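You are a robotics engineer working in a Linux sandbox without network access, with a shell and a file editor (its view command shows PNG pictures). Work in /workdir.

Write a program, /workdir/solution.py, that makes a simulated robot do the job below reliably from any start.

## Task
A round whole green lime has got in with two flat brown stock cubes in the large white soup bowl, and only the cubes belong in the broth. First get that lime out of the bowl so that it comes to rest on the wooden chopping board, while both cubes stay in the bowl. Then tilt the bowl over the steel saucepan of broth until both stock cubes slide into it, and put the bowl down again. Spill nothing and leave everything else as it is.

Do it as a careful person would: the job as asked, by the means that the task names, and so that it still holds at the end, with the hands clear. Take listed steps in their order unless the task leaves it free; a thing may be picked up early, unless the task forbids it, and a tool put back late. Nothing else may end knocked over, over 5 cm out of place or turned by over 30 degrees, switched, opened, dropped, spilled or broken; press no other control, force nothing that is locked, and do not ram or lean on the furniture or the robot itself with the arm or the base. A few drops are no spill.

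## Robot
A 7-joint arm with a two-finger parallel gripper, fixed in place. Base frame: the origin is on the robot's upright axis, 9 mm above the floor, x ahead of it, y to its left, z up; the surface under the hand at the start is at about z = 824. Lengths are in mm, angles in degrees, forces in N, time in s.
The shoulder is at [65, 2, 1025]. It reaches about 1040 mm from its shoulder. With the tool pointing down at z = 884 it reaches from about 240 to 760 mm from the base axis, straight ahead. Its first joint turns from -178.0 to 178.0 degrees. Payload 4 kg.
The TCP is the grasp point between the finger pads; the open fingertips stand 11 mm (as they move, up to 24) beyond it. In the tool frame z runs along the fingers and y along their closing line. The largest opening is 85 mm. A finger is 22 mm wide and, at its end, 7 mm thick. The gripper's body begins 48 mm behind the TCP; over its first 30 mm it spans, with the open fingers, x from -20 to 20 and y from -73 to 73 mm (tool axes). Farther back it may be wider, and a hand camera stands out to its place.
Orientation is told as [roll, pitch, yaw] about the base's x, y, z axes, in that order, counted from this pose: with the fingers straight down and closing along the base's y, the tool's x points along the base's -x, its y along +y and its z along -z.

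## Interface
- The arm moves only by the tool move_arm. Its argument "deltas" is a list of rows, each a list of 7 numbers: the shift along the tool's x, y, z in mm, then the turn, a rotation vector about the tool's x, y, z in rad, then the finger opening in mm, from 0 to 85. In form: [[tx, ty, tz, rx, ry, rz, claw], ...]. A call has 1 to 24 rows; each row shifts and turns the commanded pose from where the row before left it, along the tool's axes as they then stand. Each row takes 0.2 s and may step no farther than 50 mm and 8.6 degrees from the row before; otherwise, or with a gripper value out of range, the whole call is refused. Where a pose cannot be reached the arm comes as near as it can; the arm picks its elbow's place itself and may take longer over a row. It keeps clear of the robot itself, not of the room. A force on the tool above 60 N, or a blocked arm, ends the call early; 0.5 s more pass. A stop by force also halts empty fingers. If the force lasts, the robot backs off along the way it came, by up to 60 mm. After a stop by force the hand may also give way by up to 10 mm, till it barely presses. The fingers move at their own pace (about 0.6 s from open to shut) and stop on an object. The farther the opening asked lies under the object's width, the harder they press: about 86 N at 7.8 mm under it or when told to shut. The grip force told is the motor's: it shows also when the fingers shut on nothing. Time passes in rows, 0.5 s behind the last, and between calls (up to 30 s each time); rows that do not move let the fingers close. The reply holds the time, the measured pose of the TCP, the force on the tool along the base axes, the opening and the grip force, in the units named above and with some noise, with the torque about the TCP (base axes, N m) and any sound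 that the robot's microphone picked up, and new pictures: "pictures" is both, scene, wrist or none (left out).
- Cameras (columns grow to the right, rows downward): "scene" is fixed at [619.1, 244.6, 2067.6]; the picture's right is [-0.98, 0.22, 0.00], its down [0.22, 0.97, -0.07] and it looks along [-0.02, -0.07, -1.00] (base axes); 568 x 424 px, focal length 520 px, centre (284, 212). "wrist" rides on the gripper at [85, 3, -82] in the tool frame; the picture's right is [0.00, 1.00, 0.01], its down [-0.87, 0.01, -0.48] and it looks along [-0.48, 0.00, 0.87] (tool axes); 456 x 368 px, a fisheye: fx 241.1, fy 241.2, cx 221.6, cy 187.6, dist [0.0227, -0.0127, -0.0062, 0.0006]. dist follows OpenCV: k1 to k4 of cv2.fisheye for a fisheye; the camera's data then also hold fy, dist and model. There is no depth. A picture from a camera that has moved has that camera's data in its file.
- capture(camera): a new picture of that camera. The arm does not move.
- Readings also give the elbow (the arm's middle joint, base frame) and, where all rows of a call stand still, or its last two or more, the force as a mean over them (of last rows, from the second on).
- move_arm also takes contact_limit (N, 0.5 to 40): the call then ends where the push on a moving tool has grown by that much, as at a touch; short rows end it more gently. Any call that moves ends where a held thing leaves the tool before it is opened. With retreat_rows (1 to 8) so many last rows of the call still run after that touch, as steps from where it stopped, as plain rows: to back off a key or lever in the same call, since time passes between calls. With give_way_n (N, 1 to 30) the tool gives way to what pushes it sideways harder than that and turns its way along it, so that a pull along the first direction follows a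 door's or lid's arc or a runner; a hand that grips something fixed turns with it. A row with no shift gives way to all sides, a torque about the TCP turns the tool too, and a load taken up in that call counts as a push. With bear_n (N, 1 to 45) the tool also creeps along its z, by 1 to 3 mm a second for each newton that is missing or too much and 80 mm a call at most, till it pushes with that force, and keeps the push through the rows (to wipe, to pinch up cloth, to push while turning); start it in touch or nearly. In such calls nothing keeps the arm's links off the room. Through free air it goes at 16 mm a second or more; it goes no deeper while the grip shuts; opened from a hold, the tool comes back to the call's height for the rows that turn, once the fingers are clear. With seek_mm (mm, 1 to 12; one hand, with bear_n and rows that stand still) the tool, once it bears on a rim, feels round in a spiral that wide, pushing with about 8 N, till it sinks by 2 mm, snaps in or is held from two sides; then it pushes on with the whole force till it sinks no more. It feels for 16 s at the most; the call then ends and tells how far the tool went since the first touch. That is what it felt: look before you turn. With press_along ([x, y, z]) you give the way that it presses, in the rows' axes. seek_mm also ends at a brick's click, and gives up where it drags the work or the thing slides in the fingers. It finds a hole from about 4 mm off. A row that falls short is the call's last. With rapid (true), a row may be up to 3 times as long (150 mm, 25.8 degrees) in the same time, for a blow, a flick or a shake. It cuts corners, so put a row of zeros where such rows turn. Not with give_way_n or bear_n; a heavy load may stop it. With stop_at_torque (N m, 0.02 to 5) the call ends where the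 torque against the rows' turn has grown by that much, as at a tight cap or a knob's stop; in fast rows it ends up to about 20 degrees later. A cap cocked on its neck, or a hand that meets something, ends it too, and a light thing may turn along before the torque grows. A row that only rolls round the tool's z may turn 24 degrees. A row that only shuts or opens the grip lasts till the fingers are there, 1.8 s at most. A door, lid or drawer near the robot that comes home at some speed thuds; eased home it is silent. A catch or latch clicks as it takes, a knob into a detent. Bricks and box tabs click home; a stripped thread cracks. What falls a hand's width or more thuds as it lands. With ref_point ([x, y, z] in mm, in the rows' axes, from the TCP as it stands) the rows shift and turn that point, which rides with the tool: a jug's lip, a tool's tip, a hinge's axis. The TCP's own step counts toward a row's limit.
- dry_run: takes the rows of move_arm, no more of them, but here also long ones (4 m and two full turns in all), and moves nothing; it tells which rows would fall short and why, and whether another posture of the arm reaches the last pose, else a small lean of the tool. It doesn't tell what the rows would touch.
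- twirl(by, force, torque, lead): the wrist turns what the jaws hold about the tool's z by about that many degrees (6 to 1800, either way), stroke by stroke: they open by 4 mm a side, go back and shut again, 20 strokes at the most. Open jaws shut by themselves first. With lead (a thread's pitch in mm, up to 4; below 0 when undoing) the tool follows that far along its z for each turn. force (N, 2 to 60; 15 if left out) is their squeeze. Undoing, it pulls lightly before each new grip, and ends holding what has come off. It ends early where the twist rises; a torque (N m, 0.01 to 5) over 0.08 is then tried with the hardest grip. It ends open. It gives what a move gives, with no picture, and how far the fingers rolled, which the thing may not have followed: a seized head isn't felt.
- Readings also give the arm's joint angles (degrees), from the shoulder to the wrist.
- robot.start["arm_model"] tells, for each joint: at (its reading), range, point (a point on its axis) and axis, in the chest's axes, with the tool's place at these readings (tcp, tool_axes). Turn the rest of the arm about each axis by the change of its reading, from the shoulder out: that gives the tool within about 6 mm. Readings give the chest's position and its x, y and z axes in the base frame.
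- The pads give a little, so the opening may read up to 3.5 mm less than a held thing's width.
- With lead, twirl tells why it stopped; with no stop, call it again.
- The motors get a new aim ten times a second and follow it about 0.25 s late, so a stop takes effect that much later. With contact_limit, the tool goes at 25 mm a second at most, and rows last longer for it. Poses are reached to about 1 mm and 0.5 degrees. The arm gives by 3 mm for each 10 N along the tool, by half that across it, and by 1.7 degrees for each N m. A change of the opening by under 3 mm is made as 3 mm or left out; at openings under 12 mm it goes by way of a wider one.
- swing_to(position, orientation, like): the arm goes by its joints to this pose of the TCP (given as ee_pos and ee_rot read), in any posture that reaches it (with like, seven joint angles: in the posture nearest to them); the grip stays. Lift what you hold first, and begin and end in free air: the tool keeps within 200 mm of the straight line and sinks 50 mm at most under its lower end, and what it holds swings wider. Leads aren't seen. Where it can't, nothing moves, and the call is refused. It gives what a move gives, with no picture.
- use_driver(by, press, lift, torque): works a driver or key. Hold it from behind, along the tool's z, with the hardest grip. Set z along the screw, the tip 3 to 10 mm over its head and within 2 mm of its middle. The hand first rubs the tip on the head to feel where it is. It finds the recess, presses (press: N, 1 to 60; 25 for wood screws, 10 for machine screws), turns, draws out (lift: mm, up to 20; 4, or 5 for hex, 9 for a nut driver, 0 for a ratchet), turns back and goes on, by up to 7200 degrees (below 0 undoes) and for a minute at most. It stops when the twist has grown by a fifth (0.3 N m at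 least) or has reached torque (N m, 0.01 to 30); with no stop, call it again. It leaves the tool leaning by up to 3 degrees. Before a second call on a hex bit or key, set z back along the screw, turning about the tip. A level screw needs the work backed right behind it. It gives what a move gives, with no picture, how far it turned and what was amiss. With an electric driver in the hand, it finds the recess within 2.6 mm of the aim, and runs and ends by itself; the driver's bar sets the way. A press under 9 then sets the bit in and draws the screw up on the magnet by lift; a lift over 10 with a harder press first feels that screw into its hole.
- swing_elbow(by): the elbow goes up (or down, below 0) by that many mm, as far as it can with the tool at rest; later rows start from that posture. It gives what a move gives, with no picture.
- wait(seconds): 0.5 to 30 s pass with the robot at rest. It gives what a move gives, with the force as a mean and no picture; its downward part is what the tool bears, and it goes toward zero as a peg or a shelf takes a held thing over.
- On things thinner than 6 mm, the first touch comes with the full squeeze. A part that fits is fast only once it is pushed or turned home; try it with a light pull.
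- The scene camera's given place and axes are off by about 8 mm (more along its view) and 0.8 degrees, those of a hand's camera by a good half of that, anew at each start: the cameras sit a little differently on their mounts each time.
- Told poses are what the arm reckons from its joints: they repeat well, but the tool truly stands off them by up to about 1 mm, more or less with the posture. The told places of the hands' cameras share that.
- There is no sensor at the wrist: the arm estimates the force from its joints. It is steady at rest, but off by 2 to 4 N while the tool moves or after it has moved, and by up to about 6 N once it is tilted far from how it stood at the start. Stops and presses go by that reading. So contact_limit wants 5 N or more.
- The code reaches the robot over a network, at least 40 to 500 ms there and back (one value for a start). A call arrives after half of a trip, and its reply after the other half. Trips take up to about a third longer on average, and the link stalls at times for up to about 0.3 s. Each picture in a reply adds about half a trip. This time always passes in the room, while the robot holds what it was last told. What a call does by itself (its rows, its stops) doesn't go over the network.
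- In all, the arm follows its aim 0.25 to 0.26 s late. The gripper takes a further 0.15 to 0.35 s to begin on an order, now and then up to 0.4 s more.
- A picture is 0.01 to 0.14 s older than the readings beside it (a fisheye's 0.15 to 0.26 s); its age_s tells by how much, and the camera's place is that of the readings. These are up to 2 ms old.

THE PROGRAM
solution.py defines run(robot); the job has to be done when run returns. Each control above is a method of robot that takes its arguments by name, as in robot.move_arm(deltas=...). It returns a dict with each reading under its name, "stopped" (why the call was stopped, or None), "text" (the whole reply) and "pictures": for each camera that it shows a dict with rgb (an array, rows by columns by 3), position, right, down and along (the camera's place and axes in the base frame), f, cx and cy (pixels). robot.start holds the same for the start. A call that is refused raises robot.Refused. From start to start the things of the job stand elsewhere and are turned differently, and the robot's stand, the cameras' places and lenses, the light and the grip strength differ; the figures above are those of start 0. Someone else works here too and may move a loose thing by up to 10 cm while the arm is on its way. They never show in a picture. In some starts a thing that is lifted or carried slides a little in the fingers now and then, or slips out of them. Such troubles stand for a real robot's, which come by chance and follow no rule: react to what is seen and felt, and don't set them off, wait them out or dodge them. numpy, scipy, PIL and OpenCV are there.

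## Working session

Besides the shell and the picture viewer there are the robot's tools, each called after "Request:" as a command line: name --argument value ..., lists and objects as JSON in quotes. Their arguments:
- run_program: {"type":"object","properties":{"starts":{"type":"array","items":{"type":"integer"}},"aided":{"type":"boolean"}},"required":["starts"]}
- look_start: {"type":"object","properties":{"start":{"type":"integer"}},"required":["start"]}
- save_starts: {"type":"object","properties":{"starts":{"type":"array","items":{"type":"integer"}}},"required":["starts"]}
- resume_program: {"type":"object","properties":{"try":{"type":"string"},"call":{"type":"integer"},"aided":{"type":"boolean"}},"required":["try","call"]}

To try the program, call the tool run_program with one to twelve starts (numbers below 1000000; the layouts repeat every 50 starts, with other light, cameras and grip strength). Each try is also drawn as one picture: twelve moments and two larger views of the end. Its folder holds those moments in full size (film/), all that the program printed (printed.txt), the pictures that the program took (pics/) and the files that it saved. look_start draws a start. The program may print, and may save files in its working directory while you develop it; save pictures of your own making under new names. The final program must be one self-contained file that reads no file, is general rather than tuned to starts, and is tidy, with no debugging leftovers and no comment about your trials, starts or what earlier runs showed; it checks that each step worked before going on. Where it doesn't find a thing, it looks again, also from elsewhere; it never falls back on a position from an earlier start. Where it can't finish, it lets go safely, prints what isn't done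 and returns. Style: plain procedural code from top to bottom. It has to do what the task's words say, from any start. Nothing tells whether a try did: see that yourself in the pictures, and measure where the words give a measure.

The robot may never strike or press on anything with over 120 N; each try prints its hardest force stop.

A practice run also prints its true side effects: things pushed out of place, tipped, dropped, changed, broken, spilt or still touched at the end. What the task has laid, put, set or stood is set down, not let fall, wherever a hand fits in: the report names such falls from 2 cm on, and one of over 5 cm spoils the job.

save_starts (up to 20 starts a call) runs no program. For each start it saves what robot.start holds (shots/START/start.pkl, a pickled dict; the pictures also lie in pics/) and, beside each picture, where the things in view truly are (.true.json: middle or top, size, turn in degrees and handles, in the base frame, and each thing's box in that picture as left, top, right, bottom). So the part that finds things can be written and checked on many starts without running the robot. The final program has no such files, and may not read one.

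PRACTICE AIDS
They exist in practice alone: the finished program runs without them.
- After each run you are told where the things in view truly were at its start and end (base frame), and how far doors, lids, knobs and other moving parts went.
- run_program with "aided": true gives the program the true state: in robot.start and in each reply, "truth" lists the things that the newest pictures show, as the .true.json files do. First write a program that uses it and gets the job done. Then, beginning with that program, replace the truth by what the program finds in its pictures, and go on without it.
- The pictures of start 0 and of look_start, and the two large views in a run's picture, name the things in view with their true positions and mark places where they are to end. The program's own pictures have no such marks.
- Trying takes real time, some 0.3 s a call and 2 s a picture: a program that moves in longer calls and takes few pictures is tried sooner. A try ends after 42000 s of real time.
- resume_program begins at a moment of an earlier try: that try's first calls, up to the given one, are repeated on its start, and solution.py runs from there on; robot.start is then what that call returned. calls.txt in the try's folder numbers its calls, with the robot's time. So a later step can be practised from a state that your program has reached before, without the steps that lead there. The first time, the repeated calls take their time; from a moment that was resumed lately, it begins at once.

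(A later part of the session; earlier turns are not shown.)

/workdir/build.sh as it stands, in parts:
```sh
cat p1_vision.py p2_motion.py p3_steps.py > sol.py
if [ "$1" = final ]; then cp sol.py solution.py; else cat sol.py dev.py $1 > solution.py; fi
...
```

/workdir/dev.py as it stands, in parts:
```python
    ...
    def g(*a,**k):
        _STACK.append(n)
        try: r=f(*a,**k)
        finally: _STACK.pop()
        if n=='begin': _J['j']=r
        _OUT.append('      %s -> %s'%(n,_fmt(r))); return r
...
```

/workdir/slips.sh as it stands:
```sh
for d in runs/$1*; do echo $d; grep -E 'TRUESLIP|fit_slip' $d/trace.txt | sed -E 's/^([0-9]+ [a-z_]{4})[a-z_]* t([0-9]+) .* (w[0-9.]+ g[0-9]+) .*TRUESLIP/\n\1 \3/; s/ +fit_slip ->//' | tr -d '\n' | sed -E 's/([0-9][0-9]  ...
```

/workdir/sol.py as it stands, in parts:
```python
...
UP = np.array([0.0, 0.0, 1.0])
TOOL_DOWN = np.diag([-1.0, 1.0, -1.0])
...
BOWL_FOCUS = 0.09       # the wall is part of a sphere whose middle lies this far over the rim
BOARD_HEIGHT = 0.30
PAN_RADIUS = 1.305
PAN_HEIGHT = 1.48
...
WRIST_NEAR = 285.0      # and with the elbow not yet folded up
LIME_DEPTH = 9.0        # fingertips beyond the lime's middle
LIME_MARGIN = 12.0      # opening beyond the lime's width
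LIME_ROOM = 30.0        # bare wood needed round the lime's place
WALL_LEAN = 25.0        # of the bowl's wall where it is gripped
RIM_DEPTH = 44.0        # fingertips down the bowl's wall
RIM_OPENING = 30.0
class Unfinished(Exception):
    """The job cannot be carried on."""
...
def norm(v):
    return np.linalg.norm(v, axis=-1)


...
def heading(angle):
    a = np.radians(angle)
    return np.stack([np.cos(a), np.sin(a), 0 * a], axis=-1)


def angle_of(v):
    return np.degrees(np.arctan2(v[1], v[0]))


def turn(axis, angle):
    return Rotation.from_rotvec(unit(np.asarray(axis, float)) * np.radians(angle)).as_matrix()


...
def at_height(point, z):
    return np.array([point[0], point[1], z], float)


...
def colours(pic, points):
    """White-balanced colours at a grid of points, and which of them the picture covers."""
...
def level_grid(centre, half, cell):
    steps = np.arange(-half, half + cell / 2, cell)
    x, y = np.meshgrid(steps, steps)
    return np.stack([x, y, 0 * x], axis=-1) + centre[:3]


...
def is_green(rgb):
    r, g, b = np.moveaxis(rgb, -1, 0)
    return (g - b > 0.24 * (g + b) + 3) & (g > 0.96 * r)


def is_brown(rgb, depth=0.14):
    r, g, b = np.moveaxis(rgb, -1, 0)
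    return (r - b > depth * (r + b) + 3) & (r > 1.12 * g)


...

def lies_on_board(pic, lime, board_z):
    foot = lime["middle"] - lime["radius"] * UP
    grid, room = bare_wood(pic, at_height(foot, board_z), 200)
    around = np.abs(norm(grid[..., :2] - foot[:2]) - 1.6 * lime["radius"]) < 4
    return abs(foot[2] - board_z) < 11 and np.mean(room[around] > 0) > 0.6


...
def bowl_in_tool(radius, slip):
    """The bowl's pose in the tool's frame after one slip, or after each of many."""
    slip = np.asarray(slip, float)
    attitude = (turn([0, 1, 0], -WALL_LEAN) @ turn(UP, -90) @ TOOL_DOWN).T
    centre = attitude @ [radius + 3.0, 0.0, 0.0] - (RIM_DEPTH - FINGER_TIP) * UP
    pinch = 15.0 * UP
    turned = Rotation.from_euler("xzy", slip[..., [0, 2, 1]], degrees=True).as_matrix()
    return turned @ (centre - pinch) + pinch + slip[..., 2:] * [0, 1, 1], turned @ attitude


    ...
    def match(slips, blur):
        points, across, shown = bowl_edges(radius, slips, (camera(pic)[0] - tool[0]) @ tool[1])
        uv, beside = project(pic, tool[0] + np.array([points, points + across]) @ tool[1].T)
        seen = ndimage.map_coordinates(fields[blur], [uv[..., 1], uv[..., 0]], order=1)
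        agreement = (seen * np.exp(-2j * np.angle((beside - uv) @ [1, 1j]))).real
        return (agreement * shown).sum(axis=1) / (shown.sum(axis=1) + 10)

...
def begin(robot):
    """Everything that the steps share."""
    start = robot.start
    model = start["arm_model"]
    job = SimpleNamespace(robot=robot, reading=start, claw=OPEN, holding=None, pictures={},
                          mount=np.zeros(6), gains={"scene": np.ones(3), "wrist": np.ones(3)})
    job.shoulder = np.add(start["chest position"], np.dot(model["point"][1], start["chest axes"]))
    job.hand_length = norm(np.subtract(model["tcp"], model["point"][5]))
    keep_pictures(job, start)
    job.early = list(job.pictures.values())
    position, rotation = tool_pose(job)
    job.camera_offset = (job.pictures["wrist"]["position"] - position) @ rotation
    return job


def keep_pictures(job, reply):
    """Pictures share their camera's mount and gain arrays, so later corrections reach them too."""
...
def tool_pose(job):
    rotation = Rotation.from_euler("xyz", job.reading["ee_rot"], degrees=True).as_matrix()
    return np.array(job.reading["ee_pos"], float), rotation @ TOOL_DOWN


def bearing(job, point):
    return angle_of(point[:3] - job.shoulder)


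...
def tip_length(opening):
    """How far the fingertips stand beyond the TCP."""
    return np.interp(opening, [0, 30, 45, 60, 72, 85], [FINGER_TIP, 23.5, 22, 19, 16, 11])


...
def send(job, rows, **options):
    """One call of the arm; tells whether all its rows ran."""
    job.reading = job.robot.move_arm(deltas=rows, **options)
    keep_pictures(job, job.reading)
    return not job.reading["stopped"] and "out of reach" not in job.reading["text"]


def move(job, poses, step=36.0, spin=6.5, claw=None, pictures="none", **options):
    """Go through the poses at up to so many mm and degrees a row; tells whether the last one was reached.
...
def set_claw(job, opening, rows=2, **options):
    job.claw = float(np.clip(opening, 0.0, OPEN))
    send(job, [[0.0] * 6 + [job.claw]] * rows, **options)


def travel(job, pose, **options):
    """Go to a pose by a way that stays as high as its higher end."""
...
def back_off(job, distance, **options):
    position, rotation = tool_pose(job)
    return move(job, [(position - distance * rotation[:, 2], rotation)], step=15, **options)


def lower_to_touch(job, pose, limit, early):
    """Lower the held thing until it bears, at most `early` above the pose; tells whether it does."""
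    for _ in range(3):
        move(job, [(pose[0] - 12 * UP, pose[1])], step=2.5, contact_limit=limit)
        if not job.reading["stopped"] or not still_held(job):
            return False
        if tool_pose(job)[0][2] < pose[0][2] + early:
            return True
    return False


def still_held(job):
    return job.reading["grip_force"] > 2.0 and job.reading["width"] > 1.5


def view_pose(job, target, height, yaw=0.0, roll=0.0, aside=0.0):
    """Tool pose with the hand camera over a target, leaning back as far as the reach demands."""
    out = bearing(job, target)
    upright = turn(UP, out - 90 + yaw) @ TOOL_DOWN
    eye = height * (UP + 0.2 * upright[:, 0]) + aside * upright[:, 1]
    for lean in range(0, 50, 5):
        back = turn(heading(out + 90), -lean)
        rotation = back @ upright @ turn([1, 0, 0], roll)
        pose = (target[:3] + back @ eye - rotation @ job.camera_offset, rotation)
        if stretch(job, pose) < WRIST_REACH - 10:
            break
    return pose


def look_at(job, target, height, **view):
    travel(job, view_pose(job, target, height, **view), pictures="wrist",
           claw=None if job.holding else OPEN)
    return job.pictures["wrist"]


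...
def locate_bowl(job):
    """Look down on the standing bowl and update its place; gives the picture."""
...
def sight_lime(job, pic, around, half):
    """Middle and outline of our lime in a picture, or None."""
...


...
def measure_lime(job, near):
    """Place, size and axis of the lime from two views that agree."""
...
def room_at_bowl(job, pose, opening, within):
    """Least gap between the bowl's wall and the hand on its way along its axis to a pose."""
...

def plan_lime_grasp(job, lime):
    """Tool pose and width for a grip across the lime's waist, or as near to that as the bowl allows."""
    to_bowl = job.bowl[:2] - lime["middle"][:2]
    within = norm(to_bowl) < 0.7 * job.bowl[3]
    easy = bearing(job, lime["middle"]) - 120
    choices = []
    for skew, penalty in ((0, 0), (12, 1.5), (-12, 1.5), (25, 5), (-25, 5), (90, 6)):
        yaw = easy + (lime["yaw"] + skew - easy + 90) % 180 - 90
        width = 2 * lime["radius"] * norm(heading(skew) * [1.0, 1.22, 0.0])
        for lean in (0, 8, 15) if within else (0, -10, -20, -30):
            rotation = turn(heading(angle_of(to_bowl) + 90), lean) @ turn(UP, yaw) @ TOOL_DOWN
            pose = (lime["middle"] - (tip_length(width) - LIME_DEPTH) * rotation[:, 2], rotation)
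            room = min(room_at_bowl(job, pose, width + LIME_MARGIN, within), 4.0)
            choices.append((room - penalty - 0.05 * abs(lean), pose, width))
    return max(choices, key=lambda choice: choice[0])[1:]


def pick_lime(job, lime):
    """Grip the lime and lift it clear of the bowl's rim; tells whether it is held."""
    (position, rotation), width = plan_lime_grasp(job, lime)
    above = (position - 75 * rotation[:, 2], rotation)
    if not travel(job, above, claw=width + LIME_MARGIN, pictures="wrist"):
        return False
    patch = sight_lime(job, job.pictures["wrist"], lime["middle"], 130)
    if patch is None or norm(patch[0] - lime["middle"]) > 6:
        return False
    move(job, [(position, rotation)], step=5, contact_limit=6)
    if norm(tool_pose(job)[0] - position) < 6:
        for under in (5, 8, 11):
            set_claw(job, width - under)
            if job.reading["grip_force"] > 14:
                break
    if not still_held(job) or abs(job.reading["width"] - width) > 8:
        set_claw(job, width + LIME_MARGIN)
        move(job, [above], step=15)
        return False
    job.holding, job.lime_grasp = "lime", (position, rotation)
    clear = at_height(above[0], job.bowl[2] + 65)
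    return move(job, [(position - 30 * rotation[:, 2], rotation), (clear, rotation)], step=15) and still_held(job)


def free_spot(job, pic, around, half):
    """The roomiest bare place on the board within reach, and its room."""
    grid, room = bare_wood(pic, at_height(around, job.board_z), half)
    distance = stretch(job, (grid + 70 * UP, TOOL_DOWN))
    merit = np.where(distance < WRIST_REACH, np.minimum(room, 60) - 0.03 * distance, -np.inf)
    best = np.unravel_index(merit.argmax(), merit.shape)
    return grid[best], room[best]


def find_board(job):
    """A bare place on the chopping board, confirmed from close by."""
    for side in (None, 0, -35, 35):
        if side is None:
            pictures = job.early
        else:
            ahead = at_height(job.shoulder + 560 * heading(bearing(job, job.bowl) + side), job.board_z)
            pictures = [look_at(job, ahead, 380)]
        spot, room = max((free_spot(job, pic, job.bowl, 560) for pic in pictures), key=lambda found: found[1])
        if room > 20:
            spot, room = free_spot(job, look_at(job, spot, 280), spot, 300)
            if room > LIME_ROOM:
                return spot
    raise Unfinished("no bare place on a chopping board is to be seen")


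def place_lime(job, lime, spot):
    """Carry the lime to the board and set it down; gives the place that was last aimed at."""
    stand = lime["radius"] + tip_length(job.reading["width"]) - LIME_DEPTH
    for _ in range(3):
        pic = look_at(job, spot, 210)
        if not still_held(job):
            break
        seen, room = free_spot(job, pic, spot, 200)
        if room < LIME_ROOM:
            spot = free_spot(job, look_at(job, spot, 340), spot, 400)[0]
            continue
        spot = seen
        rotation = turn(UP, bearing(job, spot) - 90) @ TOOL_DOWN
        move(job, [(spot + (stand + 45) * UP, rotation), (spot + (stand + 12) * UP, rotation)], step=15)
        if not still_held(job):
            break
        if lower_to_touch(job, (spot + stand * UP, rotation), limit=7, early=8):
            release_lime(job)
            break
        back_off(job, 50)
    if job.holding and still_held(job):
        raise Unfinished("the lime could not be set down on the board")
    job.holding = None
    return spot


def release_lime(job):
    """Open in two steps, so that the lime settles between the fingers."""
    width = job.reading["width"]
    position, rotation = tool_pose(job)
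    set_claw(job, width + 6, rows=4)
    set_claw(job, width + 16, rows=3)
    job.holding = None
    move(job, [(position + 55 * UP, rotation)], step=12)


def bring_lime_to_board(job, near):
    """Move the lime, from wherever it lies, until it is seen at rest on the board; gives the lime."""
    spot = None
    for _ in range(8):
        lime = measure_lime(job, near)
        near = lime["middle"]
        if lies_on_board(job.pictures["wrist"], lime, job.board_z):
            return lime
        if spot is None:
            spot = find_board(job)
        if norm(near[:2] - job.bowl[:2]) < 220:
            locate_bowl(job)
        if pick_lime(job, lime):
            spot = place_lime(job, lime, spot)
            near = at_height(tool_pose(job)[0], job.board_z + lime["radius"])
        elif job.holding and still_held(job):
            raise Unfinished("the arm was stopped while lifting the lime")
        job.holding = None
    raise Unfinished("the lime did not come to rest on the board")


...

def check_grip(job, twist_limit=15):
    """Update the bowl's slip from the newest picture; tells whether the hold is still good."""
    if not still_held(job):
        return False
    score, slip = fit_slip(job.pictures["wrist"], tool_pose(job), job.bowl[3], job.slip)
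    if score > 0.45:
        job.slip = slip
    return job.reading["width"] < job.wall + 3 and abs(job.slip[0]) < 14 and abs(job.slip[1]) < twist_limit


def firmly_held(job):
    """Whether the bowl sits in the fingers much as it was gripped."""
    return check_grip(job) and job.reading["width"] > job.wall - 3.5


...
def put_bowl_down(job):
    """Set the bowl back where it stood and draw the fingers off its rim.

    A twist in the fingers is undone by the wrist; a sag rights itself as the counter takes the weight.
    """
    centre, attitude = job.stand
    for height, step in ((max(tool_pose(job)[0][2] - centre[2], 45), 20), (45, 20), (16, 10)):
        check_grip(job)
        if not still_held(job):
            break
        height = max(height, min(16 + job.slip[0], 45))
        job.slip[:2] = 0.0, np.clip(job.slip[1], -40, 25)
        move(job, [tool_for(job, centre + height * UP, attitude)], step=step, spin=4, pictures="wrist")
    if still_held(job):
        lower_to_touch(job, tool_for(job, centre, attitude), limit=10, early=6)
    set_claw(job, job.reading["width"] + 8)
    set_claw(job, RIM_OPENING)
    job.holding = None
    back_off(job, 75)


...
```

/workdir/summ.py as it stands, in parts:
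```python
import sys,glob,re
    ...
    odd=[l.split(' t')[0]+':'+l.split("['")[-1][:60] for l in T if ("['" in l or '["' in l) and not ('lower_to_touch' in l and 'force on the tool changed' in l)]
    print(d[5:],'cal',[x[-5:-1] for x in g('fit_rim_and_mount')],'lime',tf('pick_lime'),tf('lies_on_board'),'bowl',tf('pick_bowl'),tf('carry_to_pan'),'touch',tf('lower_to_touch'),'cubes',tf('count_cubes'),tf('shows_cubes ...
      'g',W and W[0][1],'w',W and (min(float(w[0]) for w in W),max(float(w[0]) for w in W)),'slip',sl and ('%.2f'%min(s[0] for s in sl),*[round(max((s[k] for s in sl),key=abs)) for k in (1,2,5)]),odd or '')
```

```bash
cd /workdir && sh slips.sh 013_start10 && python3 - <<'E'
s=open('p1_vision.py').read()
s=s.replace("WALL_LEAN = 25.0 ","WALL_LEAN = 24.5 ").replace("RIM_DEPTH = 44.0","RIM_DEPTH = 42.0").replace("[radius + 3.0, 0.0, 0.0]","[radius + 2.5, 0.0, 0.0]")
s=s.replace("LIME_DEPTH = 9.0        # fingertips beyond the lime's middle\n","LIME_GRIP = 4.5         # N: enough to hold the lime, which bruises easily\n").replace("LIME_MARGIN = 12.0 ","LIME_MARGIN = 11.0 ")
s=s.replace('''def lies_on_board(''','''def board_shift(before, after, around):
    """How far the pattern of wood round a point has moved between two pictures."""
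    cell, wide, narrow = 2.0, 210, 90
    wood = [is_brown(colours(pic, level_grid(around, half, cell))[0]).astype(np.float32)
            for pic, half in ((before, wide), (after, narrow))]
    best = cv2.minMaxLoc(cv2.matchTemplate(*wood, cv2.TM_SQDIFF))[2]
    return norm(cell * np.array(best) - (wide - narrow))


def lies_on_board(''')
open('p1_vision.py','w').write(s)

s=open('p2_motion.py').read()
a=s.index('def lower_to_touch'); b=s.index('def view_pose')
s=s[:a]+'''def lower_to_touch(job, pose, limit, beyond):
    """Lower the held thing until it bears, to at most `beyond` under the pose; an early touch is tried again."""
    for _ in range(3):
        move(job, [(pose[0] - beyond * UP, pose[1])], step=2.5, contact_limit=limit)
        if tool_pose(job)[0][2] < pose[0][2] + 4:
            return


'''+s[b:]
open('p2_motion.py','w').write(s)

s=open('p3_steps.py').read()
a=s.index('def plan_lime_grasp'); b=s.index('def free_spot')
s=s[:a]+'''def plan_lime_grasp(job, lime):
    """Tool pose and width for a deep grip across the lime's waist, or as near to that as the bowl allows."""
    to_bowl = job.bowl[:2] - lime["middle"][:2]
    within = norm(to_bowl) < 0.7 * job.bowl[3]
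    deepest = lime["middle"][2] - job.counter_z - CUBE_TOP * job.bowl[3] - 2 if within else lime["radius"] - 7
    easy = bearing(job, lime["middle"]) - 120
    choices = []
    for skew, penalty in ((0, 0), (12, 1.5), (-12, 1.5), (25, 5), (-25, 5), (90, 8)):
        yaw = easy + (lime["yaw"] + skew - easy + 90) % 180 - 90
        width = 2 * lime["radius"] * norm(heading(skew) * [1.0, 1.22, 0.0])
        for lean in (0, 8, 15) if within else (0, -10, -20, -30):
            rotation = turn(heading(angle_of(to_bowl) + 90), lean) @ turn(UP, yaw) @ TOOL_DOWN
            for depth in np.clip([8, 10, 12, 14, 16], 0, max(deepest, 8)):
                pose = (lime["middle"] - (tip_length(width) - depth) * rotation[:, 2], rotation)
                room = min(room_at_bowl(job, pose, width + LIME_MARGIN, within), 2.5)
                choices.append((room + 0.4 * depth - penalty - 0.05 * abs(lean), pose, width))
    return max(choices, key=lambda choice: choice[0])[1:]


def squeeze_lime(job, width):
    """Close in small steps, each by way of a wider opening, until the lime is just held."""
    job.claw = float(width + 4)
    while job.claw > width - 8:
        job.claw -= 1.0 if job.reading["grip_force"] > 1.2 else 2.0
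        send(job, [[0.0] * 6 + [job.claw + extra] for extra in (5.5, 0.0, 0.0)])
        if job.reading["grip_force"] > LIME_GRIP:
            return True
    return False


def grip_lime(job, lime):
    """Go down round the lime, if it still lies where it did, and grip it; tells whether that worked."""
    (position, rotation), width = plan_lime_grasp(job, lime)
    above = (position - 75 * rotation[:, 2], rotation)
    if not travel(job, above, claw=width + LIME_MARGIN, pictures="wrist"):
        return False
    patch = sight_lime(job, job.pictures["wrist"], lime["middle"], 130)
    if patch is None or norm(patch[0] - lime["middle"]) > 6:
        return False
    move(job, [(position, rotation)], step=5, contact_limit=6)
    if norm(tool_pose(job)[0] - position) < 6 and squeeze_lime(job, width):
        job.holding, job.lime_grasp = "lime", tool_pose(job)
        return True
    set_claw(job, width + LIME_MARGIN)
    move(job, [above], step=15)
    return False


def holds_lime(job):
    """Whether the fingers feel the lime, or the newest picture shows it between them."""
    position, rotation = tool_pose(job)
    rgb = colours(job.pictures["wrist"], level_grid(position + 8 * rotation[:, 2], 9, 1.0))[0]
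    return job.reading["grip_force"] > 2.0 or is_green(rgb).mean() > 0.7


'''+s[b:]
s=s.replace('''    """A bare place on the chopping board, confirmed from close by."""''','''    """A bare place on the chopping board, and the picture from close by that confirms it."""''')
s=s.replace('''            spot, room = free_spot(job, look_at(job, spot, 280), spot, 300)
            if room > LIME_ROOM:
                return spot
''','''            pic = look_at(job, spot, 280)
            spot, room = free_spot(job, pic, spot, 300)
            if room > LIME_ROOM:
                return spot, pic
''')
a=s.index('def place_lime'); b=s.index('def release_lime')
s=s[:a]+'''def carry_lime(job, lime, spot, board_picture):
    """Lift the lime just over the bowl's rim, carry it low and set it down, unless it slips out."""
    position, rotation = job.lime_grasp
    stand = lime["radius"] + 1 + norm(position - lime["middle"])
    over_rim = at_height(position - 30 * rotation[:, 2], job.bowl[2] + stand + 12)
    beyond_rim = norm(spot[:2] - position[:2]).clip(0, 100) * heading(angle_of(spot - position))
    way = [(position - 30 * rotation[:, 2], rotation), (over_rim, rotation), (over_rim + beyond_rim, rotation)]
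    for _ in range(4):
        rotation = turn(UP, bearing(job, spot) - 90) @ TOOL_DOWN
        way += [(spot + (stand + height) * UP, rotation) for height in (35, 20)]
        arrived = move(job, way, step=22, pictures="wrist")
        if not holds_lime(job):
            job.holding = None
            return
        if arrived and board_shift(board_picture, job.pictures["wrist"], spot + 100 * rotation[:, 0]) < 12:
            lower_to_touch(job, (spot + stand * UP, rotation), limit=7, beyond=4)
            release_lime(job)
            return
        back_off(job, 60)
        spot, board_picture = find_board(job)
        way = [(spot + (stand + 80) * UP, rotation)]
    raise Unfinished("the lime could not be set down on the board")


'''+s[b:]
a=s.index('    spot = None\n'); b=s.index('    raise Unfinished("the lime did not come')
s=s[:a]+'''    board = None
    for _ in range(8):
        lime = measure_lime(job, near)
        near = lime["middle"]
        if lies_on_board(job.pictures["wrist"], lime, job.board_z):
            return lime
        board = board or find_board(job)
        if norm(near[:2] - job.bowl[:2]) < 220:
            locate_bowl(job)
        if grip_lime(job, lime):
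            carry_lime(job, lime, *board)
            near = at_height(tool_pose(job)[0], job.board_z + lime["radius"])
            back_off(job, 55)
'''+s[b:]
s=s.replace('''    position, rotation = tool_pose(job)
    set_claw(job, width + 6, rows=4)
    set_claw(job, width + 16, rows=3)
    job.holding = None
    move(job, [(position + 55 * UP, rotation)], step=12)
''','''    set_claw(job, width + 5, rows=4)
    set_claw(job, width + 15, rows=3)
    job.holding = None
''')
s=s.replace('''def check_grip(job, twist_limit=15):''','''def holds_bowl(job):
    return job.reading["grip_force"] > 2.0 and job.reading["width"] > 1.5


def check_grip(job, twist_limit=15):''').replace("still_held(job)","holds_bowl(job)")
s=s.replace('''job.reading["width"] > job.wall - 3.5''','''job.reading["width"] > 0.6 * job.wall and job.slip[4] < 12''')
s=s.replace("limit=10, early=6)","limit=10, beyond=12)")
s=s.replace('''    elif job.holding == "lime" and holds_bowl(job):''','''    elif job.holding == "lime":''').replace("limit=7, early=8)","limit=7, beyond=0)")
open('p3_steps.py','w').write(s)
s=open('p1_vision.py').read()
s=s.replace("BOARD_HEIGHT = 0.30\n","CUBE_TOP = 0.28         # over the counter, as they lie in the bowl\nBOARD_HEIGHT = 0.30\n")
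open('p1_vision.py','w').write(s)
s=open('dev.py').read()
s=s.replace('pick_lime','grip_lime squeeze_lime holds_lime board_shift').replace('place_lime','carry_lime')
open('dev.py','w').write(s)
s=open('summ.py').read()
s=s.replace("tf('pick_lime')","tf('grip_lime'),[re.search(r' w([\\d.]+ g\\d+)',l)[1] for l in T if re.match(r'\\d+ (squeeze_lime|carry_lime) ',l)],g('board_shift')").replace("'touch',tf('lower_to_touch'),","").replace("'cal',[x[-5:-1] for x in g('fit_rim_and_mount')],","")
open('summ.py','w').write(s)
E
sh build.sh; python3 -m pyflakes sol.py 2>/dev/null; grep -n "LIME_DEPTH\|still_held" sol.py
```

```text
runs/013_start10

31 pick w11.7 g57 [ 1.2  1.1 -1.2] tilt 2/0 (0.55 [-0.3 -0.7 -1.1 -1.7 -3.7])
32 carr w9.6 g58 [0.  4.9 3.8] tilt 6/1 (0.63 [-2.4 -0.5 -1.4 -0.4 -0.4])
33 pour w9.6 g57 [-0.3  4.3  8.2] tilt 37/43 (0.72 [-3.7 -2.  -1.6 -0.   5.1])
34 pour w9.6 g57 [-1.5  3.7  9.4] tilt 67/75 (0.76 [-6.5 -2.9 -1.1  0.5 10.8])
35 pour w9.6 g58 [-0.9  3.7 10.3] tilt 86/93 (0.73 [-4.8 -2.  -1.3  0.2  8.1])
36 pour w9.6 g57 [-1.   4.6 10.2] tilt 100/107 (0.71 [-4.8 -2.9 -0.5  0.2  8.2])
37 pour w9.6 g58 [-2.4  5.1  7.9] tilt 8/3 (0.65 [-6.  -6.7  0.2 -0.2  9.8])
38 put_ w9.6 g58 [-2.   5.3  7.7] tilt 8/6 (0.58 [-6.6 -9.8  1.2  1.  11. ])
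39 put_ w9.6 g58 [-2.5  5.8  8.7] tilt 9/8 (0.59 [-6.3 -7.9  0.8  0.7 11.9])
40 put_ w9.6 g59 [-2.9  5.4  8.2] tilt 8/7
41 lowe w9.9 g57 [-3.2  5.6  7.7] tilt 9/7
42 put_ w18.0 g1 [-3.5  2.  11.1] tilt 0/7
43 put_ w30.0 g0 [-3.5  2.  11.1] tilt 0/7
```

Request:
run_program --starts '[5,10,13,17,18,19,55,63]' --aided true

```text
start 5: the program ran to its end; ended at 151 s after 52 calls; force stops 0; side effects: none; picture: runs/022_start5/film.png
truly, at the start (base frame, mm): lime middle [358.0, 124.0, 872.0], turned -86.0 degrees; chopping board top [634.0, 60.0, 854.0], turned -80.0 degrees; soup bowl middle [358.0, 145.0, 865.0], turned -89.0 degrees; saucepan middle [496.0, 409.0, 887.0], turned 155.0 degrees; stock cube middle [374.0, 145.0, 847.0], turned -89.0 degrees; stock cube middle [342.0, 145.0, 847.0], turned -89.0 degrees; spring onion middle [511.0, 109.0, 862.0], turned -80.0 degrees; spring onion middle [551.0, 98.0, 862.0], turned -80.0 degrees; teaspoon middle [556.0, 204.0, 861.0], turned 1.0 degrees; four zone key middle [266.0, 398.0, 838.0], slid to -0.0 (shut 0.0, open 1.0)
truly, at the end (base frame, mm): lime middle [729.0, -40.0, 877.0], turned -99.0 degrees; chopping board top [634.0, 60.0, 854.0], turned -80.0 degrees; soup bowl middle [248.0, 201.0, 865.0], turned -85.0 degrees; saucepan middle [496.0, 409.0, 887.0], turned 155.0 degrees; lime half middle [734.0, 82.0, 895.0], turned -80.0 degrees; spring onion leaf middle [631.0, 5.0, 863.0], turned to 0.0 degrees (shut -70.0, open 70.0); spring onion leaf middle [616.0, -2.0, 862.0], turned to 0.0 degrees (shut -70.0, open 70.0); spring onion leaf middle [621.0, 5.0, 857.0], turned to 0.0 degrees (shut -70.0, open 70.0); spring onion leaf middle [628.0, 31.0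, 858.0], turned to 0.0 degrees (shut -70.0, open 70.0); glass citrus juicer middle [729.0, 76.0, 878.0], turned 141.0 degrees; spring onion leaf middle [589.0, 6.0, 858.0], turned to 0.0 degrees (shut -70.0, open 70.0); spring onion leaf middle [595.0, 14.0, 857.0], turned to -0.0 degrees (shut -70.0, open 70.0); garlic clove middle [715.0, -234.0, 847.0], turned -69.0 degrees; garlic clove middle [666.0, -251.0, 847.0], turned -124.0 degrees; oak chopping board middle [634.0, 60.0, 844.0], turned -80.0 degrees; side plate middle [691.0, -253.0, 843.0], turned -89.0 degrees
truly, parts that move: four zone key slides from 0 (shut) to 1 (open) mm: -0 at the start, -0 to -0 on the way, -0 at the end; spring onion leaf turns from -70 (shut) to 70 (open) degrees: 0 at the start, 0 to 0 on the way, 0 at the end; spring onion leaf turns from -70 (shut) to 70 (open) degrees: -0 at the start, -0 to -0 on the way, -0 at the end; spring onion leaf turns from -70 (shut) to 70 (open) degrees: -0 at the start, -0 to -0 on the way, 0 at the end; spring onion leaf turns from -70 (shut) to 70 (open) degrees: 0 at the start, 0 to 0 on the way, 0 at the end; spring onion leaf turns from -70 (shut) to 70 (open) degrees: -0 at the start, -0 to -0 on the way, 0 at the end; spring onion leaf turns from -70 (shut) to 70 (open) degrees: -0 at the start, -0 to -0 on the way, 0 at the end; top utensil unit drawer slides from 0 (shut) to 439 (open) mm: 0 at the start, 0 to 0 on the way, 0 at the end

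start 10: the program ran to its end; ended at 141 s after 49 calls; force stops 0; side effects: none; picture: runs/022_start10/film.png
truly, at the start (base frame, mm): lime middle [120.0, -345.0, 875.0], turned -175.0 degrees; chopping board top [95.0, -624.0, 856.0], turned -173.0 degrees; soup bowl middle [143.0, -343.0, 867.0], turned -175.0 degrees; saucepan middle [532.0, -526.0, 890.0], turned -9.0 degrees; stock cube middle [146.0, -359.0, 848.0], turned -175.0 degrees; stock cube middle [143.0, -327.0, 848.0], turned -173.0 degrees; spring onion middle [152.0, -503.0, 864.0], turned -173.0 degrees; spring onion leaf middle [44.0, -575.0, 860.0], turned to 0.0 degrees (shut -70.0, open 70.0); spring onion middle [139.0, -543.0, 864.0], turned -173.0 degrees; spring onion leaf middle [51.0, -582.0, 859.0], turned to 0.0 degrees (shut -70.0, open 70.0); spring onion leaf middle [34.0, -602.0, 864.0], turned to -0.1 degrees (shut -70.0, open 70.0); spring onion leaf middle [40.0, -618.0, 865.0], turned to -0.1 degrees (shut -70.0, open 70.0); spring onion leaf middle [41.0, -608.0, 859.0], turned to -0.1 degrees (shut -70.0, open 70.0)
truly, at the end (base frame, mm): lime middle [-51.0, -562.0, 880.0], turned 179.0 degrees; chopping board top [95.0, -624.0, 856.0], turned -173.0 degrees; soup bowl middle [142.0, -346.0, 867.0], turned -170.0 degrees; saucepan middle [532.0, -526.0, 890.0], turned -9.0 degrees; spring onion leaf middle [34.0, -602.0, 864.0], turned to -0.0 degrees (shut -70.0, open 70.0); spring onion leaf middle [44.0, -575.0, 860.0], turned to 0.0 degrees (shut -70.0, open 70.0); spring onion leaf middle [40.0, -618.0, 866.0], turned to -0.0 degrees (shut -70.0, open 70.0); spring onion leaf middle [51.0, -582.0, 859.0], turned to 0.0 degrees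 (shut -70.0, open 70.0); spring onion leaf middle [41.0, -608.0, 859.0], turned to -0.0 degrees (shut -70.0, open 70.0); lemongrass stalk middle [-175.0, -503.0, 840.0], turned -71.0 degrees; spring onion leaf middle [66.0, -616.0, 860.0], turned to -0.0 degrees (shut -70.0, open 70.0); lemongrass stalk middle [-225.0, -513.0, 840.0], turned -83.0 degrees; oak chopping board middle [95.0, -624.0, 846.0], turned -173.0 degrees; small garnish bowl middle [-294.0, -554.0, 853.0], turned -175.0 degrees; spring onion middle [139.0, -543.0, 864.0], turned -173.0 degrees; garlic clove middle [-232.0, -687.0, 848.0], turned 150.0 degrees
truly, parts that move: spring onion leaf turns from -70 (shut) to 70 (open) degrees: 0 at the start, 0 to 0 on the way, 0 at the end; spring onion leaf turns from -70 (shut) to 70 (open) degrees: 0 at the start, 0 to 0 on the way, 0 at the end; spring onion leaf turns from -70 (shut) to 70 (open) degrees: -0.1 at the start, -0.1 to -0 on the way, -0 at the end; spring onion leaf turns from -70 (shut) to 70 (open) degrees: -0.1 at the start, -0.1 to -0 on the way, -0 at the end; spring onion leaf turns from -70 (shut) to 70 (open) degrees: -0.1 at the start, -0.1 to -0 on the way, -0 at the end; spring onion leaf turns from -70 (shut) to 70 (open) degrees: 0 at the start, 0 to 0 on the way, -0 at the end; four zone key slides from 0 (shut) to 1 (open) mm: -0 at the start, -0 to -0 on the way, -0 at the end; top utensil unit drawer slides from 0 (shut) to 445 (open) mm: 0 at the start, 0 to 0 on the way, 0 at the end

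start 13: the program ran to its end; ended at 144 s after 51 calls; force stops 0; side effects: none; picture: runs/022_start13/film.png
truly, at the start (base frame, mm): lime middle [367.0, 136.0, 864.0], turned -86.0 degrees; chopping board top [651.0, 92.0, 847.0], turned -96.0 degrees; soup bowl middle [365.0, 159.0, 858.0], turned -86.0 degrees; saucepan middle [568.0, 551.0, 880.0], turned 88.0 degrees; stock cube middle [382.0, 160.0, 840.0], turned -87.0 degrees; stock cube middle [349.0, 158.0, 840.0], turned -85.0 degrees; lemongrass stalk middle [505.0, -142.0, 831.0], turned -3.0 degrees; lemongrass stalk middle [498.0, -192.0, 831.0], turned -9.0 degrees; pressed lime half middle [472.0, -269.0, 842.0], turned -16.0 degrees
truly, at the end (base frame, mm): lime middle [707.0, -47.0, 869.0], turned -88.0 degrees; chopping board top [651.0, 92.0, 847.0], turned -96.0 degrees; soup bowl middle [370.0, 158.0, 858.0], turned -90.0 degrees; saucepan middle [568.0, 551.0, 880.0], turned 88.0 degrees; lime half middle [753.0, 85.0, 888.0], turned -97.0 degrees; spring onion leaf middle [633.0, 40.0, 857.0], turned to -0.0 degrees (shut -70.0, open 70.0); spring onion leaf middle [616.0, 38.0, 855.0], turned to -0.0 degrees (shut -70.0, open 70.0); garlic clove middle [742.0, -199.0, 841.0], turned -66.0 degrees; spring onion leaf middle [624.0, 43.0, 850.0], turned to -0.0 degrees (shut -70.0, open 70.0); garlic clove middle [693.0, -220.0, 839.0], turned -121.0 degrees; spring onion leaf middle [637.0, 66.0, 851.0], turned to -0.0 degrees (shut -70.0, open 70.0); side plate middle [718.0, -220.0, 836.0], turned -86.0 degrees; spring onion leaf middle [593.0, 53.0, 851.0], turned to 0.0 degrees (shut -70.0, open 70.0); glass citrus juicer middle [746.0, 80.0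, 871.0], turned 125.0 degrees; garlic clove middle [731.0, -234.0, 840.0], turned 44.0 degrees; spring onion leaf middle [601.0, 59.0, 850.0], turned to 0.0 degrees (shut -70.0, open 70.0)
truly, parts that move: spring onion leaf turns from -70 (shut) to 70 (open) degrees: 0 at the start, 0 to 0 on the way, 0 at the end; spring onion leaf turns from -70 (shut) to 70 (open) degrees: 0 at the start, 0 to 0 on the way, 0 at the end; spring onion leaf turns from -70 (shut) to 70 (open) degrees: -0 at the start, -0 to -0 on the way, -0 at the end; spring onion leaf turns from -70 (shut) to 70 (open) degrees: -0 at the start, -0 to -0 on the way, -0 at the end; spring onion leaf turns from -70 (shut) to 70 (open) degrees: -0 at the start, -0 to -0 on the way, -0 at the end; spring onion leaf turns from -70 (shut) to 70 (open) degrees: -0 at the start, -0 to -0 on the way, -0 at the end; top utensil unit drawer slides from 0 (shut) to 438 (open) mm: 0 at the start, 0 to 0 on the way, 0 at the end; four zone key slides from 0 (shut) to 1 (open) mm: -0 at the start, -0 to -0 on the way, -0 at the end

start 17: the program ran to its end; ended at 138 s after 54 calls; force stops 0; side effects: none; picture: runs/022_start17/film.png
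truly, at the start (base frame, mm): lime middle [376.0, 123.0, 871.0], turned -92.0 degrees; chopping board top [644.0, 45.0, 861.0], turned -90.0 degrees; soup bowl middle [375.0, 141.0, 872.0], turned -91.0 degrees; saucepan middle [606.0, 523.0, 894.0], turned 81.0 degrees; stock cube middle [391.0, 149.0, 853.0], turned -96.0 degrees; stock cube middle [360.0, 150.0, 853.0], turned -86.0 degrees; spring onion middle [530.0, 117.0, 868.0], turned -90.0 degrees; four zone key middle [292.0, 402.0, 845.0], slid to -0.0 (shut 0.0, open 1.0)
truly, at the end (base frame, mm): lime middle [709.0, -94.0, 882.0], turned -102.0 degrees; chopping board top [644.0, 45.0, 861.0], turned -90.0 degrees; soup bowl middle [374.0, 150.0, 872.0], turned -82.0 degrees; saucepan middle [606.0, 523.0, 894.0], turned 81.0 degrees; spring onion leaf middle [631.0, -9.0, 870.0], turned to -0.0 degrees (shut -70.0, open 70.0); spring onion leaf middle [614.0, -13.0, 868.0], turned to -0.0 degrees (shut -70.0, open 70.0); lime half middle [748.0, 48.0, 901.0], turned -91.0 degrees; spring onion leaf middle [621.0, -7.0, 863.0], turned to -0.0 degrees (shut -70.0, open 70.0); spring onion leaf middle [632.0, 17.0, 864.0], turned to 0.0 degrees (shut -70.0, open 70.0); spring onion leaf middle [588.0, 0.0, 865.0], turned to 0.0 degrees (shut -70.0, open 70.0); spring onion leaf middle [596.0, 7.0, 864.0], turned to 0.0 degrees (shut -70.0, open 70.0); garlic clove middle [723.0, -256.0, 853.0], turned -71.0 degrees; garlic clove middle [673.0, -272.0, 853.0], turned -126.0 degrees; glass citrus juicer middle [741.0, 43.0, 884.0], turned 131.0 degrees; side plate middle [698.0, -275.0, 849.0], turned -91.0 degrees; garlic clove middle [710.0, -290.0, 853.0], turned 39.0 degrees
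truly, parts that move: four zone key slides from 0 (shut) to 1 (open) mm: -0 at the start, -0 to -0 on the way, -0 at the end; spring onion leaf turns from -70 (shut) to 70 (open) degrees: 0 at the start, 0 to 0 on the way, 0 at the end; spring onion leaf turns from -70 (shut) to 70 (open) degrees: 0 at the start, 0 to 0 on the way, 0 at the end; spring onion leaf turns from -70 (shut) to 70 (open) degrees: -0.1 at the start, -0.1 to -0 on the way, -0 at the end; spring onion leaf turns from -70 (shut) to 70 (open) degrees: 0.1 at the start, 0 to 0.1 on the way, 0 at the end; spring onion leaf turns from -70 (shut) to 70 (open) degrees: -0.1 at the start, -0.1 to -0 on the way, -0 at the end; spring onion leaf turns from -70 (shut) to 70 (open) degrees: -0.1 at the start, -0.1 to -0 on the way, -0 at the end; three zone key slides from 0 (shut) to 1 (open) mm: -0 at the start, -0 to -0 on the way, -0 at the end

start 18: the program ran to its end; ended at 138 s after 52 calls; force stops 0; side effects: none; picture: runs/022_start18/film.png
truly, at the start (base frame, mm): lime middle [377.0, 91.0, 914.0], turned -94.0 degrees; chopping board top [650.0, -27.0, 893.0], turned -98.0 degrees; soup bowl middle [377.0, 91.0, 905.0], turned -94.0 degrees; saucepan middle [555.0, 346.0, 928.0], turned -155.0 degrees; stock cube middle [394.0, 90.0, 885.0], turned -94.0 degrees; stock cube middle [361.0, 92.0, 885.0], turned -94.0 degrees; spring onion middle [544.0, 61.0, 901.0], turned -98.0 degrees; spring onion middle [580.0, 38.0, 901.0], turned -98.0 degrees; spring onion leaf middle [587.0, -65.0, 897.0], turned to -0.0 degrees (shut -70.0, open 70.0); spring onion leaf middle [596.0, -60.0, 896.0], turned to -0.0 degrees (shut -70.0, open 70.0); teaspoon middle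 [619.0, 140.0, 900.0], turned -17.0 degrees; spring onion leaf middle [611.0, -82.0, 901.0], turned to -0.1 degrees (shut -70.0, open 70.0); ginger piece middle [653.0, 61.0, 904.0], turned -98.0 degrees; spring onion leaf middle [619.0, -77.0, 896.0], turned to -0.1 degrees (shut -70.0, open 70.0); spring onion leaf middle [634.0, -54.0, 897.0], turned to 0.0 degrees (shut -70.0, open 70.0); spring onion leaf middle [629.0, -80.0, 903.0], turned to -0.1 degrees (shut -70.0, open 70.0)
truly, at the end (base frame, mm): lime middle [546.0, -161.0, 917.0], turned -103.0 degrees; chopping board top [650.0, -27.0, 893.0], turned -98.0 degrees; soup bowl middle [381.0, 88.0, 905.0], turned -95.0 degrees; saucepan middle [555.0, 346.0, 928.0], turned -155.0 degrees; spring onion leaf middle [611.0, -82.0, 901.0], turned to -0.0 degrees (shut -70.0, open 70.0); spring onion leaf middle [629.0, -80.0, 903.0], turned to -0.0 degrees (shut -70.0, open 70.0); lemongrass stalk middle [500.0, -259.0, 877.0], turned -10.0 degrees; spring onion leaf middle [619.0, -77.0, 896.0], turned to -0.0 degrees (shut -70.0, open 70.0); spring onion leaf middle [587.0, -65.0, 897.0], turned to -0.0 degrees (shut -70.0, open 70.0); spring onion leaf middle [596.0, -60.0, 896.0], turned to -0.0 degrees (shut -70.0, open 70.0); spring onion leaf middle [634.0, -54.0, 897.0], turned to -0.0 degrees (shut -70.0, open 70.0); garlic clove middle [659.0, -346.0, 885.0], turned -129.0 degrees; lemongrass stalk middle [470.0, -305.0, 877.0], turned -16.0 degrees; small garnish bowl middle [514.0, -385.0, 890.0], turned -94.0 degrees; garlic clove middle [712.0, -332.0, 885.0], turned -74.0 degrees; side plate middle [685.0, -350.0, 882.0], turned -94.0 degrees
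truly, parts that move: spring onion leaf turns from -70 (shut) to 70 (open) degrees: -0 at the start, -0 to -0 on the way, -0 at the end; spring onion leaf turns from -70 (shut) to 70 (open) degrees: -0 at the start, -0 to -0 on the way, -0 at the end; spring onion leaf turns from -70 (shut) to 70 (open) degrees: -0.1 at the start, -0.1 to -0 on the way, -0 at the end; spring onion leaf turns from -70 (shut) to 70 (open) degrees: -0.1 at the start, -0.1 to -0 on the way, -0 at the end; spring onion leaf turns from -70 (shut) to 70 (open) degrees: 0 at the start, 0 to 0 on the way, -0 at the end; spring onion leaf turns from -70 (shut) to 70 (open) degrees: -0.1 at the start, -0.1 to -0 on the way, -0 at the end; four zone key slides from 0 (shut) to 1 (open) mm: -0 at the start, -0 to -0 on the way, -0 at the end; three zone key slides from 0 (shut) to 1 (open) mm: -0 at the start, -0 to -0 on the way, -0 at the end

start 19: the program ran to its end; ended at 137 s after 50 calls; force stops 0; side effects: none; picture: runs/022_start19/film.png
truly, at the start (base frame, mm): lime middle [161.0, -337.0, 862.0], turned -165.0 degrees; chopping board top [114.0, -615.0, 851.0], turned -175.0 degrees; soup bowl middle [178.0, -342.0, 862.0], turned -175.0 degrees; saucepan middle [507.0, -493.0, 884.0], turned 19.0 degrees; stock cube middle [189.0, -356.0, 843.0], turned 170.0 degrees; stock cube middle [190.0, -330.0, 843.0], turned -164.0 degrees; four zone key middle [424.0, -231.0, 835.0], slid to -0.0 (shut 0.0, open 1.0); three zone key middle [465.0, -228.0, 835.0], slid to -0.0 (shut 0.0, open 1.0); two zone key middle [506.0, -224.0, 835.0], slid to -0.0 (shut 0.0, open 1.0); one zone key middle [548.0, -220.0, 835.0], slid to -0.0 (shut 0.0, open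 1.0)
truly, at the end (base frame, mm): lime middle [-20.0, -679.0, 872.0], turned -175.0 degrees; chopping board top [114.0, -615.0, 851.0], turned -175.0 degrees; soup bowl middle [176.0, -343.0, 862.0], turned -176.0 degrees; saucepan middle [507.0, -493.0, 884.0], turned 19.0 degrees; spring onion leaf middle [60.0, -607.0, 860.0], turned to 0.0 degrees (shut -70.0, open 70.0); spring onion leaf middle [55.0, -591.0, 859.0], turned to 0.0 degrees (shut -70.0, open 70.0); spring onion leaf middle [61.0, -597.0, 854.0], turned to 0.0 degrees (shut -70.0, open 70.0); lime half middle [127.0, -716.0, 891.0], turned -175.0 degrees; spring onion leaf middle [65.0, -565.0, 855.0], turned to 0.0 degrees (shut -70.0, open 70.0); spring onion leaf middle [86.0, -606.0, 855.0], turned to 0.0 degrees (shut -70.0, open 70.0); spring onion leaf middle [72.0, -572.0, 854.0], turned to 0.0 degrees (shut -70.0, open 70.0); garlic clove middle [-172.0, -728.0, 844.0], turned -155.0 degrees; garlic clove middle [-193.0, -680.0, 843.0], turned 150.0 degrees; glass citrus juicer middle [122.0, -711.0, 874.0], turned 46.0 degrees; side plate middle [-193.0, -705.0, 840.0], turned -175.0 degrees; garlic clove middle [-207.0, -718.0, 843.0], turned -45.0 degrees
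truly, parts that move: four zone key slides from 0 (shut) to 1 (open) mm: -0 at the start, -0 to -0 on the way, -0 at the end; three zone key slides from 0 (shut) to 1 (open) mm: -0 at the start, -0 to -0 on the way, -0 at the end; two zone key slides from 0 (shut) to 1 (open) mm: -0 at the start, -0 to -0 on the way, -0 at the end; one zone key slides from 0 (shut) to 1 (open) mm: -0 at the start, -0 to -0 on the way, -0 at the end; spring onion leaf turns from -70 (shut) to 70 (open) degrees: 0 at the start, 0 to 0 on the way, 0 at the end; spring onion leaf turns from -70 (shut) to 70 (open) degrees: 0 at the start, 0 to 0 on the way, 0 at the end; spring onion leaf turns from -70 (shut) to 70 (open) degrees: -0 at the start, -0 to -0 on the way, 0 at the end; spring onion leaf turns from -70 (shut) to 70 (open) degrees: 0 at the start, 0 to 0 on the way, 0 at the end

start 55: the program ran to its end; ended at 153 s after 49 calls; force stops 0; side effects: none; picture: runs/022_start55/film.png
truly, at the start (base frame, mm): lime middle [358.0, 124.0, 872.0], turned -86.0 degrees; chopping board top [634.0, 60.0, 854.0], turned -80.0 degrees; soup bowl middle [358.0, 145.0, 865.0], turned -89.0 degrees; saucepan middle [496.0, 408.0, 887.0], turned 155.0 degrees; stock cube middle [374.0, 146.0, 847.0], turned -90.0 degrees; stock cube middle [342.0, 145.0, 847.0], turned -89.0 degrees; lemongrass stalk middle [451.0, -143.0, 838.0], turned -12.0 degrees; pressed lime half middle [442.0, -288.0, 849.0], turned -19.0 degrees; lemongrass stalk middle [510.0, -218.0, 838.0], turned 8.0 degrees; wooden spoon middle [355.0, -359.0, 841.0], turned -5.0 degrees; small garnish bowl middle [530.0, -301.0, 851.0], turned -89.0 degrees; spring onion leaf middle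 [589.0, 6.0, 858.0], turned to 0.0 degrees (shut -70.0, open 70.0); spring onion leaf middle [595.0, 14.0, 857.0], turned to -0.0 degrees (shut -70.0, open 70.0); spring onion middle [511.0, 109.0, 862.0], turned -80.0 degrees; spring onion leaf middle [616.0, -2.0, 862.0], turned to -0.0 degrees (shut -70.0, open 70.0)
truly, at the end (base frame, mm): lime middle [727.0, -39.0, 877.0], turned -91.0 degrees; chopping board top [634.0, 60.0, 854.0], turned -80.0 degrees; soup bowl middle [361.0, 143.0, 865.0], turned -90.0 degrees; saucepan middle [496.0, 408.0, 887.0], turned 155.0 degrees; lime half middle [734.0, 82.0, 895.0], turned -80.0 degrees; spring onion leaf middle [631.0, 5.0, 863.0], turned to 0.0 degrees (shut -70.0, open 70.0); spring onion leaf middle [616.0, -2.0, 862.0], turned to 0.0 degrees (shut -70.0, open 70.0); spring onion leaf middle [621.0, 5.0, 857.0], turned to 0.0 degrees (shut -70.0, open 70.0); glass citrus juicer middle [729.0, 75.0, 878.0], turned 141.0 degrees; spring onion leaf middle [628.0, 31.0, 858.0], turned to 0.0 degrees (shut -70.0, open 70.0); spring onion leaf middle [589.0, 6.0, 858.0], turned to 0.0 degrees (shut -70.0, open 70.0); spring onion leaf middle [595.0, 14.0, 857.0], turned to -0.0 degrees (shut -70.0, open 70.0); garlic clove middle [715.0, -234.0, 847.0], turned -69.0 degrees; oak chopping board middle [634.0, 60.0, 844.0], turned -80.0 degrees; garlic clove middle [666.0, -251.0, 847.0], turned -124.0 degrees; side plate middle [691.0, -253.0, 843.0], turned -89.0 degrees
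truly, parts that move: spring onion leaf turns from -70 (shut) to 70 (open) degrees: 0 at the start, 0 to 0 on the way, 0 at the end; spring onion leaf turns from -70 (shut) to 70 (open) degrees: -0 at the start, -0 to -0 on the way, -0 at the end; spring onion leaf turns from -70 (shut) to 70 (open) degrees: -0 at the start, -0 to -0 on the way, 0 at the end; spring onion leaf turns from -70 (shut) to 70 (open) degrees: 0 at the start, 0 to 0 on the way, 0 at the end; spring onion leaf turns from -70 (shut) to 70 (open) degrees: -0 at the start, -0 to -0 on the way, 0 at the end; spring onion leaf turns from -70 (shut) to 70 (open) degrees: -0 at the start, -0 to -0 on the way, 0 at the end; four zone key slides from 0 (shut) to 1 (open) mm: -0 at the start, -0 to -0 on the way, -0 at the end; three zone key slides from 0 (shut) to 1 (open) mm: -0 at the start, -0 to -0 on the way, -0 at the end

start 63: the program ran to its end; ended at 140 s after 50 calls; force stops 0; side effects: none; picture: runs/022_start63/film.png
truly, at the start (base frame, mm): lime middle [367.0, 136.0, 864.0], turned -86.0 degrees; chopping board top [651.0, 92.0, 847.0], turned -96.0 degrees; soup bowl middle [365.0, 159.0, 858.0], turned -86.0 degrees; saucepan middle [568.0, 551.0, 880.0], turned 88.0 degrees; stock cube middle [382.0, 160.0, 840.0], turned -87.0 degrees; stock cube middle [349.0, 158.0, 840.0], turned -85.0 degrees; four zone key middle [261.0, 406.0, 832.0], slid to -0.0 (shut 0.0, open 1.0); three zone key middle [258.0, 447.0, 832.0], slid to -0.0 (shut 0.0, open 1.0); two zone key middle [255.0, 489.0, 832.0], slid to -0.0 (shut 0.0, open 1.0); one zone key middle [252.0, 530.0, 832.0], slid to -0.0 (shut 0.0, open 1.0); spring onion middle [547.0, 174.0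, 855.0], turned -96.0 degrees
truly, at the end (base frame, mm): lime middle [707.0, -43.0, 869.0], turned -90.0 degrees; chopping board top [651.0, 92.0, 847.0], turned -96.0 degrees; soup bowl middle [367.0, 159.0, 858.0], turned -85.0 degrees; saucepan middle [568.0, 551.0, 880.0], turned 88.0 degrees; lime half middle [753.0, 85.0, 888.0], turned -97.0 degrees; spring onion leaf middle [633.0, 40.0, 857.0], turned to -0.0 degrees (shut -70.0, open 70.0); garlic clove middle [742.0, -199.0, 841.0], turned -66.0 degrees; spring onion leaf middle [616.0, 38.0, 855.0], turned to -0.0 degrees (shut -70.0, open 70.0); garlic clove middle [693.0, -220.0, 839.0], turned -121.0 degrees; spring onion leaf middle [624.0, 43.0, 850.0], turned to -0.0 degrees (shut -70.0, open 70.0); side plate middle [718.0, -220.0, 836.0], turned -86.0 degrees; glass citrus juicer middle [746.0, 80.0, 871.0], turned 125.0 degrees; garlic clove middle [731.0, -234.0, 840.0], turned 44.0 degrees; spring onion leaf middle [637.0, 66.0, 851.0], turned to -0.0 degrees (shut -70.0, open 70.0); spring onion leaf middle [593.0, 53.0, 851.0], turned to 0.0 degrees (shut -70.0, open 70.0); spring onion leaf middle [601.0, 59.0, 850.0], turned to 0.0 degrees (shut -70.0, open 70.0)
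truly, parts that move: four zone key slides from 0 (shut) to 1 (open) mm: -0 at the start, -0 to -0 on the way, -0 at the end; three zone key slides from 0 (shut) to 1 (open) mm: -0 at the start, -0 to -0 on the way, -0 at the end; two zone key slides from 0 (shut) to 1 (open) mm: -0 at the start, -0 to -0 on the way, -0 at the end; one zone key slides from 0 (shut) to 1 (open) mm: -0 at the start, -0 to -0 on the way, -0 at the end; spring onion leaf turns from -70 (shut) to 70 (open) degrees: 0 at the start, 0 to 0 on the way, 0 at the end; spring onion leaf turns from -70 (shut) to 70 (open) degrees: 0 at the start, 0 to 0 on the way, 0 at the end; spring onion leaf turns from -70 (shut) to 70 (open) degrees: -0 at the start, -0 to -0 on the way, -0 at the end; spring onion leaf turns from -70 (shut) to 70 (open) degrees: -0 at the start, -0 to -0 on the way, -0 at the end
```

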